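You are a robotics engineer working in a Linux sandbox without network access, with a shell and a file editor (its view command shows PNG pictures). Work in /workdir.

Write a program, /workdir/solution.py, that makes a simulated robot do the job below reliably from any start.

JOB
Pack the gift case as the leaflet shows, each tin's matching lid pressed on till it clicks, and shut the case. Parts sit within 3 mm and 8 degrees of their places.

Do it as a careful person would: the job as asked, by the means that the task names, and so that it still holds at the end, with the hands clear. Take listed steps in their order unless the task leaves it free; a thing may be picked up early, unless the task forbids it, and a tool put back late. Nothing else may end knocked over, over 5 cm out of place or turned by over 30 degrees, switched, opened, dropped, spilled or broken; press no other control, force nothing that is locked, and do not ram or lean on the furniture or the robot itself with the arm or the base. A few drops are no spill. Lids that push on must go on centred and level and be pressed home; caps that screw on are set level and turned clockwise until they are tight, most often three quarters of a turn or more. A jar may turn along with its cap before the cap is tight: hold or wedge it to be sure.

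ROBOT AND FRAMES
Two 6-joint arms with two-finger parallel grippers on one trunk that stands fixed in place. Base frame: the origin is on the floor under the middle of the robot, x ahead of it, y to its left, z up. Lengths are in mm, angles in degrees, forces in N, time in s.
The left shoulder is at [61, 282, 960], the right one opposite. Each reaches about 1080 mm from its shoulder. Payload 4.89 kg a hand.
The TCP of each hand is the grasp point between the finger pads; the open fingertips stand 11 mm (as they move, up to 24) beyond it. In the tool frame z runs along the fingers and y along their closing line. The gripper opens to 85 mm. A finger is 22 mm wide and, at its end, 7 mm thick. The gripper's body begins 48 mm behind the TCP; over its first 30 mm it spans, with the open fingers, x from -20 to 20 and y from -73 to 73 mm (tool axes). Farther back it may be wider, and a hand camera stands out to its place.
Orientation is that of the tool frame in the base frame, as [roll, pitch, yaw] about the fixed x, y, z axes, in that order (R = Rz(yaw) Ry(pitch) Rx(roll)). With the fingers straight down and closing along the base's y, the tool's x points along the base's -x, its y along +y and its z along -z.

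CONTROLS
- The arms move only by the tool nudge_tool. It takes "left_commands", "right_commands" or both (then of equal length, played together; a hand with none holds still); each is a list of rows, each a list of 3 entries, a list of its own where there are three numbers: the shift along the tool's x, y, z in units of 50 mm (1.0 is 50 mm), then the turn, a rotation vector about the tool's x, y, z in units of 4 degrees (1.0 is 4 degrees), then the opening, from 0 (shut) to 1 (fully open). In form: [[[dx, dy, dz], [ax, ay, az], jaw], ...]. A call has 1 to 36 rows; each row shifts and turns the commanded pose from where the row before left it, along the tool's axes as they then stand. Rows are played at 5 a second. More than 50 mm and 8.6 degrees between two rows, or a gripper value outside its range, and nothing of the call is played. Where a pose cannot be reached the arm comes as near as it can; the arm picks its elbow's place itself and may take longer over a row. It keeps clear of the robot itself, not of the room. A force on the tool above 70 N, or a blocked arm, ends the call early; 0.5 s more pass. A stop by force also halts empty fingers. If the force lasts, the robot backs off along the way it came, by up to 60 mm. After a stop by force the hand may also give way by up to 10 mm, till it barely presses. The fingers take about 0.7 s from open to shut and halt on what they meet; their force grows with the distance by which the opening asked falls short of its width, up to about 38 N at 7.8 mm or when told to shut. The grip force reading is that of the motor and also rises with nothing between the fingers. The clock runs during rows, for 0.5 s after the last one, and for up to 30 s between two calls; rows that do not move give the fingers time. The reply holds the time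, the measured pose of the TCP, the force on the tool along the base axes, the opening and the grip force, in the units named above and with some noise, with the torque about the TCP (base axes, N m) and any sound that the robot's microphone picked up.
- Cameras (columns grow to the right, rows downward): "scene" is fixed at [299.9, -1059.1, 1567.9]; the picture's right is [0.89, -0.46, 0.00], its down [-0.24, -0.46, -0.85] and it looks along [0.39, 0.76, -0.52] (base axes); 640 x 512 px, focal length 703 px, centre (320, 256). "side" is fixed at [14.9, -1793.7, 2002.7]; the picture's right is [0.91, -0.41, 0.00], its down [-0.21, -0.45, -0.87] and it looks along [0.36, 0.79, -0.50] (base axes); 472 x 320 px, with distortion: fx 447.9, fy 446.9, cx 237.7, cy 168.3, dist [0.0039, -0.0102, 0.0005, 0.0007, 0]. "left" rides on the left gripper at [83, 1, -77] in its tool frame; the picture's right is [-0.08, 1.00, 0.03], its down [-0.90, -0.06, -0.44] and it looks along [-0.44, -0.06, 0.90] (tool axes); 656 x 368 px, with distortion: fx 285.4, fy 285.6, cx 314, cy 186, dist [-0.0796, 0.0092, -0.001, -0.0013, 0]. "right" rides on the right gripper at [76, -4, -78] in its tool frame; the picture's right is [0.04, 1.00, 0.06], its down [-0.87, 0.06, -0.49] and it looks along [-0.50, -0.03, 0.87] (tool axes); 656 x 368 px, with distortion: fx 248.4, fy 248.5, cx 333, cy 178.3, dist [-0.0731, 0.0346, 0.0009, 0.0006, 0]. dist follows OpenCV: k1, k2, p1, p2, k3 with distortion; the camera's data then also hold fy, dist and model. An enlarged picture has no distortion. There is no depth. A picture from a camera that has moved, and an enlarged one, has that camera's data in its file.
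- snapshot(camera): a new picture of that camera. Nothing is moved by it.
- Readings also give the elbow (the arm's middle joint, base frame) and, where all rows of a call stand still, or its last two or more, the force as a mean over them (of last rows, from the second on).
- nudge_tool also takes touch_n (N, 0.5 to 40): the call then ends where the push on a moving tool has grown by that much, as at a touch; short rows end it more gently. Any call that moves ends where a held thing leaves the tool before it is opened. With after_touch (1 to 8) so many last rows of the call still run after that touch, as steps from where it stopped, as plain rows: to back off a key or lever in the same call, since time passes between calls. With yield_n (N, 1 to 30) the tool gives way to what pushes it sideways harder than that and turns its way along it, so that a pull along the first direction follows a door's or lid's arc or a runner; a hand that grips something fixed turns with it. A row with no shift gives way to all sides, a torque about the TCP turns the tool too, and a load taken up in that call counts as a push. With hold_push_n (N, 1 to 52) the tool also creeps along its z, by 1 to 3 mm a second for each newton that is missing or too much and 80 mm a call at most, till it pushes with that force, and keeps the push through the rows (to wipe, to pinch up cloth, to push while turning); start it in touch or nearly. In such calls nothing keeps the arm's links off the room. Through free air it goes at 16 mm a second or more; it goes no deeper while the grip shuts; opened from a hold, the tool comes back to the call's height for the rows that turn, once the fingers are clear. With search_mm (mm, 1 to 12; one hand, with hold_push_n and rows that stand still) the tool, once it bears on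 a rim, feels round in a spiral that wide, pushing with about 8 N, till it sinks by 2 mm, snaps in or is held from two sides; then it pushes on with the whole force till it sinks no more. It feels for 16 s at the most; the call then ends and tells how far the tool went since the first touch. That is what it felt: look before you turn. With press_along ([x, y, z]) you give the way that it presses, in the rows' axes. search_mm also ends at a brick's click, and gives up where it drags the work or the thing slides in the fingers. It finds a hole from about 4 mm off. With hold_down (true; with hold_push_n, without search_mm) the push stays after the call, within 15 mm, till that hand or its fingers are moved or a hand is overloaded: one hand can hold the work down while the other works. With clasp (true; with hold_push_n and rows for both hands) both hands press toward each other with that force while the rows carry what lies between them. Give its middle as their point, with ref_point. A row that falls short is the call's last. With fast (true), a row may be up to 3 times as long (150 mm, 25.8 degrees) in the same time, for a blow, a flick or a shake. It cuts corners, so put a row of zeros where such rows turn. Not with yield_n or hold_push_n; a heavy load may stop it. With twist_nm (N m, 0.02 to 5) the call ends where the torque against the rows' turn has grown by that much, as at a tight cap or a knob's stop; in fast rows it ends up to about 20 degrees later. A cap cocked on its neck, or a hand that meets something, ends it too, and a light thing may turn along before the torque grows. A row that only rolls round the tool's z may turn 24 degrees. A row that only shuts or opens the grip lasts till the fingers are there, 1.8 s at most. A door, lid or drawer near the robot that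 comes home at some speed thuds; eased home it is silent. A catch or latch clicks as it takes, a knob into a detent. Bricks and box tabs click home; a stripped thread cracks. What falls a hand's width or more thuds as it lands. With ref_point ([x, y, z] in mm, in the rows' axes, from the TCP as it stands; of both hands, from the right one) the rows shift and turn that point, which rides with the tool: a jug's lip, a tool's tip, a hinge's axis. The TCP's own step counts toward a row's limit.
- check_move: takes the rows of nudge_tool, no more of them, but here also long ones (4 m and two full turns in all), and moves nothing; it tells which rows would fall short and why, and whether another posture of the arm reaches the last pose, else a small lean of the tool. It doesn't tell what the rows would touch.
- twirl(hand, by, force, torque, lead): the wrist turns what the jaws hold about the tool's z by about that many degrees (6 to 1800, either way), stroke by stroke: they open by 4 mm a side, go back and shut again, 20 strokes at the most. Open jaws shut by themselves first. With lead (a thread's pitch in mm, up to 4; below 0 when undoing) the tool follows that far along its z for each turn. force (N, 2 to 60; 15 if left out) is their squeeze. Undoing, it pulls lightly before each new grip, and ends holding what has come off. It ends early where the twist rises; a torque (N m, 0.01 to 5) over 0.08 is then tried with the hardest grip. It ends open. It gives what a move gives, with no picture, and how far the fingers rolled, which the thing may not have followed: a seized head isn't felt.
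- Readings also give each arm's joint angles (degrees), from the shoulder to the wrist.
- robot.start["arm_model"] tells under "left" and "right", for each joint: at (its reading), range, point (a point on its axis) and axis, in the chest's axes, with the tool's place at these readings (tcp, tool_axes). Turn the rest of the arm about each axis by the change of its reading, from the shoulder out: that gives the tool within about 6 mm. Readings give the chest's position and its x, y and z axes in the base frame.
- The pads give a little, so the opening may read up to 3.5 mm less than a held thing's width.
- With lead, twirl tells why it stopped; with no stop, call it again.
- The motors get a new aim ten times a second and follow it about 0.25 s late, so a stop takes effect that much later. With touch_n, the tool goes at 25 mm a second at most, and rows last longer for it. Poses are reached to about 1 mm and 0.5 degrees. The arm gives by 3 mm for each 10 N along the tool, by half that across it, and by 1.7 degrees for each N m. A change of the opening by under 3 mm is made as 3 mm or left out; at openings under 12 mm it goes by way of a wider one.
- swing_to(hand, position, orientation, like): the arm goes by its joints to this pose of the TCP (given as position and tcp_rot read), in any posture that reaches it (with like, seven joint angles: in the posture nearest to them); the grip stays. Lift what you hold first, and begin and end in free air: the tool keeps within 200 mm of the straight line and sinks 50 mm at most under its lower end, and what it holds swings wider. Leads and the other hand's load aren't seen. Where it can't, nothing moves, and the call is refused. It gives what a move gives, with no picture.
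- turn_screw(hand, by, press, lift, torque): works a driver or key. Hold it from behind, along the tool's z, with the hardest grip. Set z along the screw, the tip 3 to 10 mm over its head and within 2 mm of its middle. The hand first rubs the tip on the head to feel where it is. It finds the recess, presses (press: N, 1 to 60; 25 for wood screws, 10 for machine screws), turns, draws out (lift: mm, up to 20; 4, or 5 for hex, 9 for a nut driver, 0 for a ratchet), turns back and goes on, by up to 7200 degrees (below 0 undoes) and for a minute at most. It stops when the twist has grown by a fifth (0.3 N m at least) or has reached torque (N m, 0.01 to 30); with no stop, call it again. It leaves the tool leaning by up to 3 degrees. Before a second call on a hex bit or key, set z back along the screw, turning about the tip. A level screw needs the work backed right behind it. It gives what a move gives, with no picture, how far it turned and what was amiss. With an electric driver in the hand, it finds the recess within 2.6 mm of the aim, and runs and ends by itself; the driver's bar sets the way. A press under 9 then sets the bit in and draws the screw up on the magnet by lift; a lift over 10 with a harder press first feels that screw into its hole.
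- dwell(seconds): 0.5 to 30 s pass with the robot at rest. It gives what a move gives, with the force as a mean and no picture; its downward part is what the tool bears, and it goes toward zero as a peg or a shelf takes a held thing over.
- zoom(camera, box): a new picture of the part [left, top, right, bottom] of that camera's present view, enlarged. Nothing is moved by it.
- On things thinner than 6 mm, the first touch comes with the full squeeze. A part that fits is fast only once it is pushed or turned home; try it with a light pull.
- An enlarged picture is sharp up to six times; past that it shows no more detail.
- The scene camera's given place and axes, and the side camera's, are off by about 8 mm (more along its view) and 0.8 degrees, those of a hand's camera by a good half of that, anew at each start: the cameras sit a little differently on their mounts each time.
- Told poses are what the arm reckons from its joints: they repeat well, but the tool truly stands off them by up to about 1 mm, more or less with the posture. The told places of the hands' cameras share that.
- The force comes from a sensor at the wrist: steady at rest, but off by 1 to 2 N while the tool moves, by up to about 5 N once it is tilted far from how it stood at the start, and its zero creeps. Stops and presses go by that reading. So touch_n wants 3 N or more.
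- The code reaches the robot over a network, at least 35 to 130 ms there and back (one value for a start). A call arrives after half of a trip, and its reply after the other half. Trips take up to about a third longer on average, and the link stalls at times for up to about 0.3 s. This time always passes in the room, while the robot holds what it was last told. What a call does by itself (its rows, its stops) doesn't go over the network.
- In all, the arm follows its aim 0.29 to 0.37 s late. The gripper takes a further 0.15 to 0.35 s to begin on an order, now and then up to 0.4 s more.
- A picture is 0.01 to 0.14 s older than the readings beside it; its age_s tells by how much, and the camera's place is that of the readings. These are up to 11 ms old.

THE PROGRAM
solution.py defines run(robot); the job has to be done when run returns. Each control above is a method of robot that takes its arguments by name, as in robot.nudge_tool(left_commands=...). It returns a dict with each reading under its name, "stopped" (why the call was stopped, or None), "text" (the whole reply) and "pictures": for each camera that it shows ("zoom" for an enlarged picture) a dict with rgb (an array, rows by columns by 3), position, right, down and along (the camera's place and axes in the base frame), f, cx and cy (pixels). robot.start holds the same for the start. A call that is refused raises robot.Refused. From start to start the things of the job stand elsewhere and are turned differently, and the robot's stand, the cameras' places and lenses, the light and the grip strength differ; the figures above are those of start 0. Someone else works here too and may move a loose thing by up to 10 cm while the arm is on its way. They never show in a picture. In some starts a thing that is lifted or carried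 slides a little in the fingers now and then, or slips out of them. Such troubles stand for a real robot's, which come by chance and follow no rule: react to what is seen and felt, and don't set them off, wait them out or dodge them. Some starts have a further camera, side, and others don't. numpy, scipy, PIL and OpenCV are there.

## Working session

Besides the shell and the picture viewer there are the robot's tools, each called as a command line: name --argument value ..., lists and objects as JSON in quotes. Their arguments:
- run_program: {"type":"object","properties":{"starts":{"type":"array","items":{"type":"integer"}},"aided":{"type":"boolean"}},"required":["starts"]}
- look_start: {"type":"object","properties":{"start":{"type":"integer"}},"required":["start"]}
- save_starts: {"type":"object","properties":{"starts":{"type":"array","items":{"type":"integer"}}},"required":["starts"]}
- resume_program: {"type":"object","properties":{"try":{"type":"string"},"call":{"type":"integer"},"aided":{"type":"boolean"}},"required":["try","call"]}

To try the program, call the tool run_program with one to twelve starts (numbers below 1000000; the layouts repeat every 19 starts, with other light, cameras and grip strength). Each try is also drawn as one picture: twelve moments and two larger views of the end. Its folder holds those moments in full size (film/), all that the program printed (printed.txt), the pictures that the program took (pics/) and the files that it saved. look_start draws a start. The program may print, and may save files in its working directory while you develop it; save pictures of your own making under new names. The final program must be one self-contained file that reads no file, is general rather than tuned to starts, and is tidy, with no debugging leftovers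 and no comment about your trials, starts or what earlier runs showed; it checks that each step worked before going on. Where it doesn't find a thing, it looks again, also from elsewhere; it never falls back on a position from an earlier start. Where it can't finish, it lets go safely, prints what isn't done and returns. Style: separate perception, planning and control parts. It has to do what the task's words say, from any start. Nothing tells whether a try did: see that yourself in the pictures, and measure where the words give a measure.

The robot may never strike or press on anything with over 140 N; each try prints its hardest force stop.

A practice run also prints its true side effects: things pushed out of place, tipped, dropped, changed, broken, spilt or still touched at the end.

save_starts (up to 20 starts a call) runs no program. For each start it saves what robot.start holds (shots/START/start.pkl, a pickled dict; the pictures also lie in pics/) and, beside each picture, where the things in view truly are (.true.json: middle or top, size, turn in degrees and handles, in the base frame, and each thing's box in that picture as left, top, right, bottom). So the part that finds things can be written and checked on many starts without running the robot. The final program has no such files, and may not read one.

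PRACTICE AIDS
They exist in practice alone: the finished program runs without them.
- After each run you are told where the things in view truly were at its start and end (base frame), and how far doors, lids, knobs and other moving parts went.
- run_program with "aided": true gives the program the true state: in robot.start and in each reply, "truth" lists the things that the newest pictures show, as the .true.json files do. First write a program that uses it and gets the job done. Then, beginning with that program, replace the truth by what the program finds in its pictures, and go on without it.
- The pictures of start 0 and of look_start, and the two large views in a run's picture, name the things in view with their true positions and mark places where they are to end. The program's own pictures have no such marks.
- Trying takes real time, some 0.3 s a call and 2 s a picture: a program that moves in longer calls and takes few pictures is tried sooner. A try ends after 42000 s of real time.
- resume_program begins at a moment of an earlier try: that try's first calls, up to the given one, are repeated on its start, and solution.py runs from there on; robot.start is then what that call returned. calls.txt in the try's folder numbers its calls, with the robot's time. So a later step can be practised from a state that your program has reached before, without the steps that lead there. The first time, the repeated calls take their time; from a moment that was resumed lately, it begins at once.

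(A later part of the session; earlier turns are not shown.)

```bash
cd /workdir && ls && ls src exp && wc -l src/*
```

```text
build.sh
exp
mont.py
pics
runs
shots
solution.py
src
start0
tr.py
view
exp:
a.txt
b.txt
calib.pkl
cam.py
colA.py
colB.py
collect.py
data.py
dev.py
e1.py
e2.py
e3.py
e4.py
ed.py
good_016.py
good_019.py
ins.py
layouts.pkl
lg
lib.py
lint.py
mk
mock.py
mounts.pkl
rd.py
sv.py
t1.py
t10.py
t11.py
t12.py
t13.py
t14.py
t15.py
t16.py
t17.py
t18.py
t19.py
t2.py
t20.py
t21.py
t22.py
t23.py
t24.py
t25.py
t26.py
t27.py
t28.py
t29.py
t3.py
t30.py
t31.py
t32.py
t4.py
t5.py
t6.py
t7.py
t8.py
t9.py
top.py
tops.npy
wrap.py
zd.py
zoom.pkl

src:
a_base.py
b_view.py
b_view2.py
b_view3.py
b_view4.py
b_view5.py
c_plan.py
c_plan2.py
c_plan3.py
d_control.py
e_job.py
   306 src/a_base.py
   221 src/b_view.py
   173 src/b_view2.py
   232 src/b_view3.py
    59 src/b_view4.py
    87 src/b_view5.py
   119 src/c_plan.py
   204 src/c_plan2.py
   132 src/c_plan3.py
   139 src/d_control.py
   435 src/e_job.py
  2107 total
```

```bash
cd /workdir && cat src/a_base.py src/b_view.py
```

```text
"""Pack the five-teas gift case as its leaflet shows, and shut it.

The file has five parts: shared geometry, perception, planning, control and
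the job itself. Lengths are in mm, angles in degrees, frames are 4x4 matrices.
"""
import itertools
from collections import Counter
from contextlib import contextmanager
from dataclasses import dataclass, replace

import cv2
import numpy as np
from scipy.spatial.transform import Rotation

# =============================================================================
# Geometry and the product's proportions
# =============================================================================

UP = np.array([0.0, 0.0, 1.0])
FINGERS_DOWN = np.diag([-1.0, 1.0, -1.0])
OVERTURN = np.diag([-1.0, 1.0, -1.0, 1.0])
FLIPS = (np.eye(4), OVERTURN)
ROUTE_MARGIN = 20.0
WORK_SPACE = ((420.0, 1200.0), (-850.0, 850.0), (690.0, 850.0))
BENCH_SIZE = np.array([698.0, 1197.0])
TROLLEY_SIZE = np.array([780.0, 900.0, 400.0])
# Where a hand waits while the other works, as x and y on its own side.
PARKING = (430.0, 570.0)

# Nominal sizes; the true ones are these times one scale, which is measured.
# The case's frame lies in the middle of the insert's top, y toward the hinge.
CASE_SIZE = np.array([214.0, 194.0, 28.0])
COVER_DEPTH = 32.0
COVER_OPEN = 110.0
POCKETS = [(x, y) for y in (58.0, -8.0) for x in (-66.0, 0.0, 66.0)]
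POCKET_RADIUS = 23.75
POCKET_DEPTH = 22.0
TIMER_POCKET = (72.0, -66.0)
TIMER_POCKET_RADIUS = 12.75
SLOT = (-30.0, -66.0)
SLOT_SIZE = (123.0, 35.0)
SLOT_DEPTH = 9.0
PART_SIZE = {"tin": (46.0, 46.0, 46.0), "lid": (51.2, 51.2, 12.0), "infuser": (46.0, 46.0, 44.0),
             "timer": (24.0, 24.0, 50.0), "scoop": (120.0, 32.0, 18.0)}
LID_PLATE = 2.0
LID_PLAY = 1.5
COLOURS = ("white", "blue", "yellow", "red", "green")


def unit(vector):
    return vector / np.maximum(np.linalg.norm(vector, axis=-1, keepdims=True), 1e-9)


def wrap(angle):
    return (angle + 180.0) % 360.0 - 180.0


def heading_of(vector):
    return np.degrees(np.arctan2(vector[..., 1], vector[..., 0]))


def angle_between(a, b):
    return np.degrees(np.arccos(np.clip(np.sum(unit(a) * unit(b), axis=-1), -1.0, 1.0)))


def turned(axes, angles):
    return Rotation.from_euler(axes, angles, degrees=True).as_matrix()


def frame(origin, rotation=np.eye(3)):
    origin = np.asarray(origin, float)
    result = np.zeros(np.broadcast_shapes(origin.shape[:-1], rotation.shape[:-2]) + (4, 4))
    result[..., :3, :3], result[..., :3, 3], result[..., 3, 3] = rotation, origin, 1.0
    return result


def carry(pose, points):
    """Points given in a frame (or in each of many frames), in the base frame."""
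    moved = np.asarray(points, float) @ np.swapaxes(pose[..., :3, :3], -1, -2)
    return moved + (pose[..., None, :3, 3] if np.ndim(points) > 1 else pose[..., :3, 3])


def apart(a, b):
    return np.linalg.norm(a[:3, 3] - b[:3, 3])


def shifted(pose, shift):
    return frame(pose[..., :3, 3] + shift, pose[..., :3, :3])


def stepped(pose, step):
    """A frame after a shift along, and a turn about, its own axes."""
    return pose @ frame(step[:3], Rotation.from_rotvec(step[3:6], degrees=True).as_matrix())


def tool_rotation(yaw, tilt, slope=0.0):
    """The tool's axes. Tilt is about the closing line; the fingers lean toward the heading yaw."""
    return turned("ZXY", np.stack(np.broadcast_arrays(yaw, slope, -tilt), -1)) @ FINGERS_DOWN


def tool_angles(pose):
    """Yaw, tilt and slope of a tool frame."""
    angles = Rotation.from_matrix(pose[..., :3, :3] @ FINGERS_DOWN).as_euler("ZXY", degrees=True)
    return angles[..., 0], -angles[..., 2], angles[..., 1]


def fingertip(opening):
    """How far the fingertips stand beyond the TCP; they swing on 57 mm links."""
    return 24.3 - 57.15 * (1.0 - np.sqrt(1.0 - (opening / 114.3 - 0.1) ** 2))


@dataclass
class Solid:
    """A box, or a cylinder along its z, centred in its frame."""
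    pose: np.ndarray
    size: np.ndarray
    is_round: bool = False

    def distance(self, points):
        local = (points - self.pose[:3, 3]) @ self.pose[:3, :3]
        excess = np.abs(local) - np.asarray(self.size) / 2
        if self.is_round:
            excess = excess[..., 1:]
            excess[..., 0] = np.hypot(local[..., 0], local[..., 1]) - self.size[0] / 2
        return np.linalg.norm(np.maximum(excess, 0.0), axis=-1) + np.minimum(excess.max(-1), 0.0)

    def passage(self, points, rays):
        """How far along the rays from the points they enter and leave this solid."""
        half = np.asarray(self.size) / 2
        start = (points - self.pose[:3, 3]) @ self.pose[:3, :3]
        ray = rays @ self.pose[:3, :3] + 1e-9
        bounds = np.sort([(-half - start) / ray, (half - start) / ray], axis=0)
        enter, leave = bounds[0].max(-1), bounds[1].min(-1)
        if self.is_round:
            span = np.sum(ray[..., :2] ** 2, -1)
            middle = -np.sum(start[..., :2] * ray[..., :2], -1) / span
            outside = (np.sum(start[..., :2] ** 2, -1) - half[0] ** 2) / span
            chord = np.sqrt(np.maximum(middle ** 2 - outside, 0.0))
            enter, leave = np.maximum(enter, middle - chord), np.minimum(leave, middle + chord)
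        return enter, leave

    def hides(self, points, eye):
        """Which of the points have this solid between them and the eye."""
        enter, leave = self.passage(points, eye - points)
        return np.maximum(enter, 0.005) < np.minimum(leave, 1.0)

    def height_over(self, points):
        """How high this solid reaches straight above each point."""
        enter, leave = self.passage(points, UP)
        return np.where(enter < leave, leave, 0.0)


@dataclass(eq=False)
class Part:
    """One loose part. Its frame is in its middle, z up as it is to be packed."""
    kind: str
    colour: str
    scale: float
    pocket: tuple = None
    pose: np.ndarray = None
    packed: bool = False

    def __str__(self):
        return f"{self.colour} {self.kind}"

    @property
    def size(self):
        return np.array(PART_SIZE[self.kind]) * self.scale

    @property
    def is_round(self):
        return self.kind != "scoop"

    def solid(self):
        return Solid(self.pose, self.size, self.is_round)

    def half_height(self, rotation):
        """How far the part reaches below its middle when it is turned so."""
        upward = np.abs(rotation[..., 2, :3])
        if self.is_round:
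            level = np.hypot(upward[..., 0], upward[..., 1])
            return (level * self.size[0] + upward[..., 2] * self.size[2]) / 2
        return upward @ self.size / 2


@dataclass
class Case:
    """The gift case; its hinged lid is called the cover here."""
    pose: np.ndarray
    scale: float
    cover_angle: float = COVER_OPEN

    @property
    def top(self):
        return self.pose[2, 3]

    @property
    def table(self):
        return self.top - CASE_SIZE[2] * self.scale

    def at(self, x, y, z):
        """The frame at a nominal place of the case."""
        return self.pose @ frame(np.array([x, y, z]) * self.scale)

    def seat(self, part):
        """The frame that a part has once it is packed."""
        half = PART_SIZE[part.kind][2] / 2
        if part.kind == "lid":
            return self.at(*part.pocket, PART_SIZE["tin"][2] - POCKET_DEPTH + LID_PLATE - half)
        return self.at(*part.pocket, half - (POCKET_DEPTH if part.is_round else SLOT_DEPTH))

    def seats(self, part):
        """Whether a part is where it belongs."""
        seat = self.seat(part)
        askew = 0.0 if part.is_round else abs(90.0 - angle_between(part.pose[:3, 0], seat[:3, 1]))
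        is_near = apart(part.pose, seat) < 6.0 and abs(part.pose[2, 3] - seat[2, 3]) < 3.5
        return is_near and max(askew, angle_between(part.pose[:3, 2], UP)) < 6.0

    def hinge(self, angle):
        """The cover's frame: on the hinge, with the case's axes when it is shut."""
        return self.at(0.0, CASE_SIZE[1] / 2, 0.0) @ frame([0, 0, 0], turned("x", -angle))

    def body(self):
        return Solid(self.at(0.0, 0.0, -CASE_SIZE[2] / 2), CASE_SIZE * self.scale)

    def height_over(self, points):
        """How high the insert, with its hollows, reaches above points of the bench."""
        local = carry(np.linalg.inv(self.pose), points)[..., :2] / self.scale
        depth = SLOT_DEPTH * np.all(np.abs(local - SLOT) < np.array(SLOT_SIZE) / 2, axis=-1)
        for pocket, radius in zip([TIMER_POCKET, *POCKETS], [TIMER_POCKET_RADIUS] + [POCKET_RADIUS] * len(POCKETS)):
            depth += POCKET_DEPTH * (np.linalg.norm(local - pocket, axis=-1) < radius)
        return self.body().height_over(points) - depth * self.scale

    def cover(self):
        size = np.array([*CASE_SIZE[:2], COVER_DEPTH]) * self.scale
        return Solid(self.hinge(self.cover_angle) @ frame(size * [0.0, -0.5, 0.5]), size)

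    def walls(self):
        """The cover's sides; its top is a clear window."""
        cover = self.cover()
        return [Solid(cover.pose @ frame(cover.size * axis * side), cover.size * (1.0 - 0.98 * axis))
                for axis in np.eye(3)[:2] for side in (-0.49, 0.49)]


def slab(height):
    """All that lies under a height."""
    return Solid(frame([0.0, 0.0, height - 500.0]), np.array([6000.0, 6000.0, 1000.0]))


@dataclass
class Bench:
    """What is known of the bench and the things on it. top is a frame in the middle of its top."""
    case: Case
    sheet: Solid
    parts: list
    top: np.ndarray

    @property
    def region(self):
        corners = carry(self.top, rectangle(BENCH_SIZE, 0.0)[:, 0])[:, :2]
        return np.column_stack([corners.min(0) - 20.0, corners.max(0) + 20.0])

    def inset(self, points):
        """How far points lie inside the edge of the top."""
        return np.min(BENCH_SIZE / 2 - np.abs(carry(np.linalg.inv(self.top), points)[..., :2]), axis=-1)

    @property
    def skyline(self):
        """The height that no part stands above; one that is lost may lie on top of those in the case."""
        packed = self.case.table + 54.0 * self.case.scale
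        tops = [packed + part.size[2] if part.pose is None else part.pose[2, 3] + part.half_height(part.pose)
                for part in self.parts]
        return max(packed, *tops)

    def move_case(self, pose):
        self.case.pose = pose
        for part in self.parts:
            if part.packed:
                part.pose = self.case.seat(part)

    def floors(self):
        return [slab(self.case.table), self.case.body()]

    def uprights(self):
        """The tall things: the cover, the leaflet, and the trolley that stands at the bench's right end."""
        trolley = Solid(self.top @ frame([0.0, -(BENCH_SIZE[1] + TROLLEY_SIZE[1]) / 2, 0.0]), TROLLEY_SIZE)
        return [self.case.cover(), self.sheet, trolley]

    def surroundings(self):
        """What an arm in free air keeps its margin from."""
        return [slab(self.skyline + 6.0 - ROUTE_MARGIN), *self.uprights()]

    def others(self, part, with_mate=False):
        """The other parts; the mate is the one that shares the part's pocket."""
        return [other.solid() for other in self.parts if other is not part and other.pose is not None
                and (with_mate or not other.packed or other.pocket != part.pocket)]

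    def screens(self, part):
        """What may hide a part from sight."""
        return [self.case.body(), *self.case.walls(), self.sheet, *self.others(part)]

    def lift(self, part, pose):
        """How far a part has to rise from the pose to be carried."""
        return max(30.0, self.skyline + 9.0 - pose[2, 3] + part.half_height(pose))


# =============================================================================
# Perception
# =============================================================================

# Colours are judged against the insert's foam, by the logarithms of red and blue over green.
FOAM_TINT = np.float32([0.1, 0.0, -0.02])
# Hue, its spread, and the saturation from which it counts.
HUES = {"red": (-10, 18, 0.12), "wooden": (-62, 10, 0.13), "yellow": (-85, 10, 0.22), "green": (-112, 10, 0.18),
        "sand": (-140, 22, 0.1), "ochre": (-65, 20, 0.18), "blue": (150, 15, 0.12)}
# The saturations and then the lightnesses at which a grey counts not at all and in full.
GREYS = {"white": (0.25, 0.12, 0.0, 0.35), "foil": (0.3, 0.17, -0.3, 0.1), "steel": (0.3, 0.17, 0.55, 0.15)}


def camera_frame(picture):
    axes = np.array([picture["right"], picture["down"], picture["along"]], float).T
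    return frame(picture["position"], Rotation.from_matrix(axes).as_matrix())


def sample(image, pixels, interpolation=cv2.INTER_LINEAR):
    count = pixels.size // 2
    grid = np.zeros((count // 256 + 1, 256, 2), np.float32)
    grid.reshape(-1)[:pixels.size] = pixels.ravel()
    values = cv2.remap(image, grid, None, interpolation).reshape((-1,) + image.shape[2:])
    return values[:count].reshape(pixels.shape[:-1] + image.shape[2:])


def ramp(values, zero, one):
    return np.clip((values - zero) / (one - zero), 0.0, 1.0)


def kept(method):
    """Lets a view keep the images that it has derived last."""
    def fetch(view, key):
        image = view.derived.pop(key) if key in view.derived else method(view, key)
        view.derived = dict([*view.derived.items(), (key, image)][-5:])
        return image

    return fetch


class View:
    """A picture with its camera and its edges.

    mount is the camera's offset from its told place, shared by all its pictures;
    fingers are clouds of points whose hulls block the sight.
    """

    def __init__(self, picture, mount=np.zeros(6), foam=np.ones(3), fingers=()):
        self.rgb = np.asarray(picture["rgb"], np.float32)
        self.told, self.mount, self.foam = camera_frame(picture), mount, foam
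        self.focal = np.float32([picture["f"], picture.get("fy", picture["f"])])
        self.centre = np.float32([picture["cx"], picture["cy"]]) - 0.5
        self.distortion = np.float32(picture.get("dist", np.zeros(5)))
        blocked = np.pad(np.zeros(np.array(self.rgb.shape[:2]) - 2, np.uint8), 1, constant_values=1)
        for cloud in fingers:
            cv2.fillConvexPoly(blocked, cv2.convexHull(self.project(cloud).astype(np.int32)), 1)
        self.open = 1.0 - cv2.dilate(blocked, np.ones((5, 5))).astype(np.float32)

        # Edges are kept as vectors at twice the gradient's angle, so that their sign does not matter.
        tones = cv2.GaussianBlur(self.rgb - 0.5 * self.rgb.mean(2, keepdims=True), (0, 0), 0.7) / 12.0
        gradient = cv2.Scharr(tones, -1, 1, 0) + 1j * cv2.Scharr(tones, -1, 0, 1)
        doubled = np.sum(gradient ** 2, axis=2)
        strength = np.sqrt(np.abs(doubled)) + 1e-6
        self.grain = 2.0 * np.percentile(strength[strength > 0.01], 40) + 1.0
        sharp = cv2.morphologyEx(strength, cv2.MORPH_TOPHAT, np.ones((7, 7))) / self.grain
        self.edges = np.dstack([doubled.real, doubled.imag]) * (self.open * sharp / strength ** 2)[..., None]
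        self.clear_edges = self.edges / np.hypot(1.5, cv2.dilate(sharp, np.ones((5, 5))))[..., None]
        self.derived = {}

    @property
    def pose(self):
        return stepped(self.told, self.mount)

    @property
    def eye(self):
        return self.pose[:3, 3]

    def pixels(self, points):
        """Where points given in the camera's frame lie in the picture."""
        depth = np.maximum(points[..., 2], 1.0)
        x, y = points[..., 0] / depth, points[..., 1] / depth
        k1, k2, p1, p2, k3 = self.distortion
        r2 = np.minimum(x * x + y * y, 3.0)
        gain = 1.0 + r2 * (k1 + r2 * (k2 + r2 * k3)) + 2.0 * (p1 * y + p2 * x)
        return np.stack([x * gain + p2 * r2, y * gain + p1 * r2], -1) * self.focal + self.centre

    def project(self, points):
        return self.pixels(carry(np.linalg.inv(self.pose), points))

    def rays(self, pixels):
        flat = cv2.undistortPoints(((pixels - self.centre) / self.focal)[:, None], np.eye(3), self.distortion)[:, 0]
        return unit(np.column_stack([flat, np.ones(len(flat))])) @ self.pose[:3, :3].T

    def pixels_per_mm(self, point):
        return self.focal[0] / max((point - self.eye) @ self.pose[:3, 2], 50.0)

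    @kept
    def soft_edges(self, blur):
        """Edges spread over some pixels, and as a third channel where the sight is free."""
        spread = cv2.GaussianBlur(self.clear_edges, (0, 0), blur) * np.hypot(1.0, blur / 1.5)
        return np.dstack([spread, self.open]).astype(np.float32)

    def edges_near(self, point, blur):
        """Edges spread over so many millimetres at a point."""
        return self.soft_edges(max(1, round(blur * self.pixels_per_mm(point))))

    @kept
    def likeness(self, colour):
        """For each pixel, from 0 to 1, how much it looks like the colour."""
        tones = np.log((cv2.blur(self.rgb, (2, 2)) + 1.0) / np.float32(self.foam)) + FOAM_TINT
        chroma = tones[..., ::2] - tones[..., 1:2]
        saturation, light = np.hypot(chroma[..., 0], chroma[..., 1]), tones.max(2)
        if colour in GREYS:
            return ramp(saturation, *GREYS[colour][:2]) * ramp(light, *GREYS[colour][2:])
        middle, spread, least = HUES[colour]
        return (np.exp(-0.5 * (wrap(heading_of(chroma) - middle) / spread) ** 2)
                * ramp(saturation, least, 2 * least) * ramp(light, -0.8, -0.4))

    def sees(self, points, solids=()):
        seen = sample(self.open, self.project(points)) > 0.99
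        for solid in solids:
            seen &= ~solid.hides(points, self.eye)
        return seen

    def shown(self, outline, pose, solids):
        return outline[self.sees(carry(pose, outline.mean(1)), solids)]


# An outline is an array of short pieces of edge, each given by its two ends.

def chain(corners, spacing=4.0):
    corners = np.asarray(corners, float)
    lines = [np.linspace(a, b, int(np.linalg.norm(b - a) / spacing) + 2) for a, b in zip(corners, corners[1:])]
    return np.concatenate([np.stack([line[:-1], line[1:]], 1) for line in lines])


def rectangle(size, z, middle=(0.0, 0.0), spacing=8.0):
    corners = np.array([(1, 1), (1, -1), (-1, -1), (-1, 1), (1, 1)]) * np.asarray(size[:2]) / 2 + middle
    return chain(np.column_stack([corners, np.full(5, z)]), spacing)


def ring(radius, z, middle=(0.0, 0.0), count=32):
    angles = (np.arange(count)[:, None] + [-0.05, 0.05]) * 2 * np.pi / count
    return np.stack([radius * np.cos(angles), radius * np.sin(angles), 0.0 * angles], -1) + [*middle, z]


def drum(radius, low, high, eye):
    """The edges of a cylinder that show from the eye."""
    facing = ring(1.0, 0.0).mean(1) @ eye > radius
    pieces = [ring(radius, high)[facing | (eye[2] > high)], ring(radius, low)[facing | (eye[2] < low)]]
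    away = np.hypot(eye[0], eye[1])
    if away > radius:
        for angle in np.arctan2(eye[1], eye[0]) + np.arccos(radius / away) * np.array([-1, 1]):
            x, y = radius * np.cos(angle), radius * np.sin(angle)
            pieces.append(chain([(x, y, low), (x, y, high)], 4.0 * np.linalg.norm(eye) / away))
    return np.concatenate(pieces)


def crossing(ends):
    """Middles, normals and doubled normals of pieces of edge in a picture."""
    along = unit(ends[:, 1] - ends[:, 0])
    x, y = -along[:, 1], along[:, 0]
    return ends.mean(1), np.column_stack([x, y]), np.column_stack([x * x - y * y, 2 * x * y])


def nearest_edges(view, outline, tolerance):
    """For an outline in the camera's frame: the edge found beside each piece, its normal and its weight."""
    middle, normal, doubled = crossing(view.pixels(outline))
    tolerance = np.maximum(tolerance * view.focal[0] / np.maximum(outline[:, 0, 2], 50.0), 1.0)
    offsets = np.arange(-1.0, 1.001, 1 / 24) * 2.5 * tolerance[:, None]
    across = sample(view.edges, middle[:, None] + offsets[..., None] * normal[:, None], cv2.INTER_CUBIC)
    profile = np.maximum(np.einsum("nkc,nc->nk", across, doubled), 0.0)
    before, here, after = profile[:, :-2], profile[:, 1:-1], profile[:, 2:]
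    peaks = here * ((here > before) & (here >= after))
    rows = np.arange(len(outline))
    best = rows, np.argmax(peaks / (peaks + 2.0) * np.exp(-0.5 * (offsets[:, 1:-1] / tolerance[:, None]) ** 2), 1)
    between = 0.5 * (after - before)[best] / np.maximum((2 * here - before - after)[best], 1e-6)
    offset = offsets[:, 1:-1][best] + np.clip(between, -0.5, 0.5) * (offsets[:, 1] - offsets[:, 0])
    weight = peaks[best] ** 2 / (peaks[best] ** 2 + 1.0) / (1.0 + (1.5 * offset / tolerance) ** 2)
    return middle + offset[:, None] * normal, normal / tolerance[:, None], weight


def fit(views, outlines, placements, spread, tolerance, guess=0.0):
    """Find the parameters that lay the outlines on the views' edges.

    placements(parameters) gives the frame of each outline in its view's camera;
    spread tells how far from zero each parameter is expected to be.
    """
    def middles(scaled):
        return np.concatenate([view.pixels(carry(place, outline.mean(1)))
                               for view, outline, place in zip(views, outlines, placements(scaled * spread))])

    scaled = guess / np.maximum(spread, 1e-9)
    for width in [*np.geomspace(tolerance, 0.4, 7), 0.4, 0.4]:
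        found = [nearest_edges(view, carry(place, outline), width)
                 for view, outline, place in zip(views, outlines, placements(scaled * spread))]
        target, normal, weight = (np.concatenate(column) for column in zip(*found))
        now = middles(scaled)
        slopes = np.array([np.sum((middles(scaled + nudge) - now) * normal, 1) / 1e-3
                           for nudge in np.eye(len(scaled)) * 1e-3])
        misses = np.sum((target - now) * normal, 1)
        scaled += np.linalg.solve(slopes * weight @ slopes.T + np.eye(len(scaled)), slopes * weight @ misses - scaled)
    return scaled * spread


def scan(outline_from, poses, shifts, views, blur):
    """How well an outline matches the views at each of the poses after each of the shifts."""
    total, seen = np.zeros((2, len(poses), len(shifts)))
    for view in views:
        to_camera = np.linalg.inv(view.pose)
        edges = view.edges_near(poses[0, :3, 3], blur)
        moves = (shifts @ to_camera[:3, :3].T).astype(np.float32)[:, None]
        for index, place in enumerate(to_camera @ poses):
            outline = carry(place, outline_from(np.linalg.inv(place)[:3, 3]))
            values = sample(edges, view.pixels(moves + outline.mean(1).astype(np.float32)))
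            doubled = crossing(view.pixels(outline))[2]
            total[index] += (values[..., 0] @ doubled[:, 0] + values[..., 1] @ doubled[:, 1]) / len(outline)
            seen[index] += values[..., 2].mean(1)
    return total / (seen + 0.3)
```

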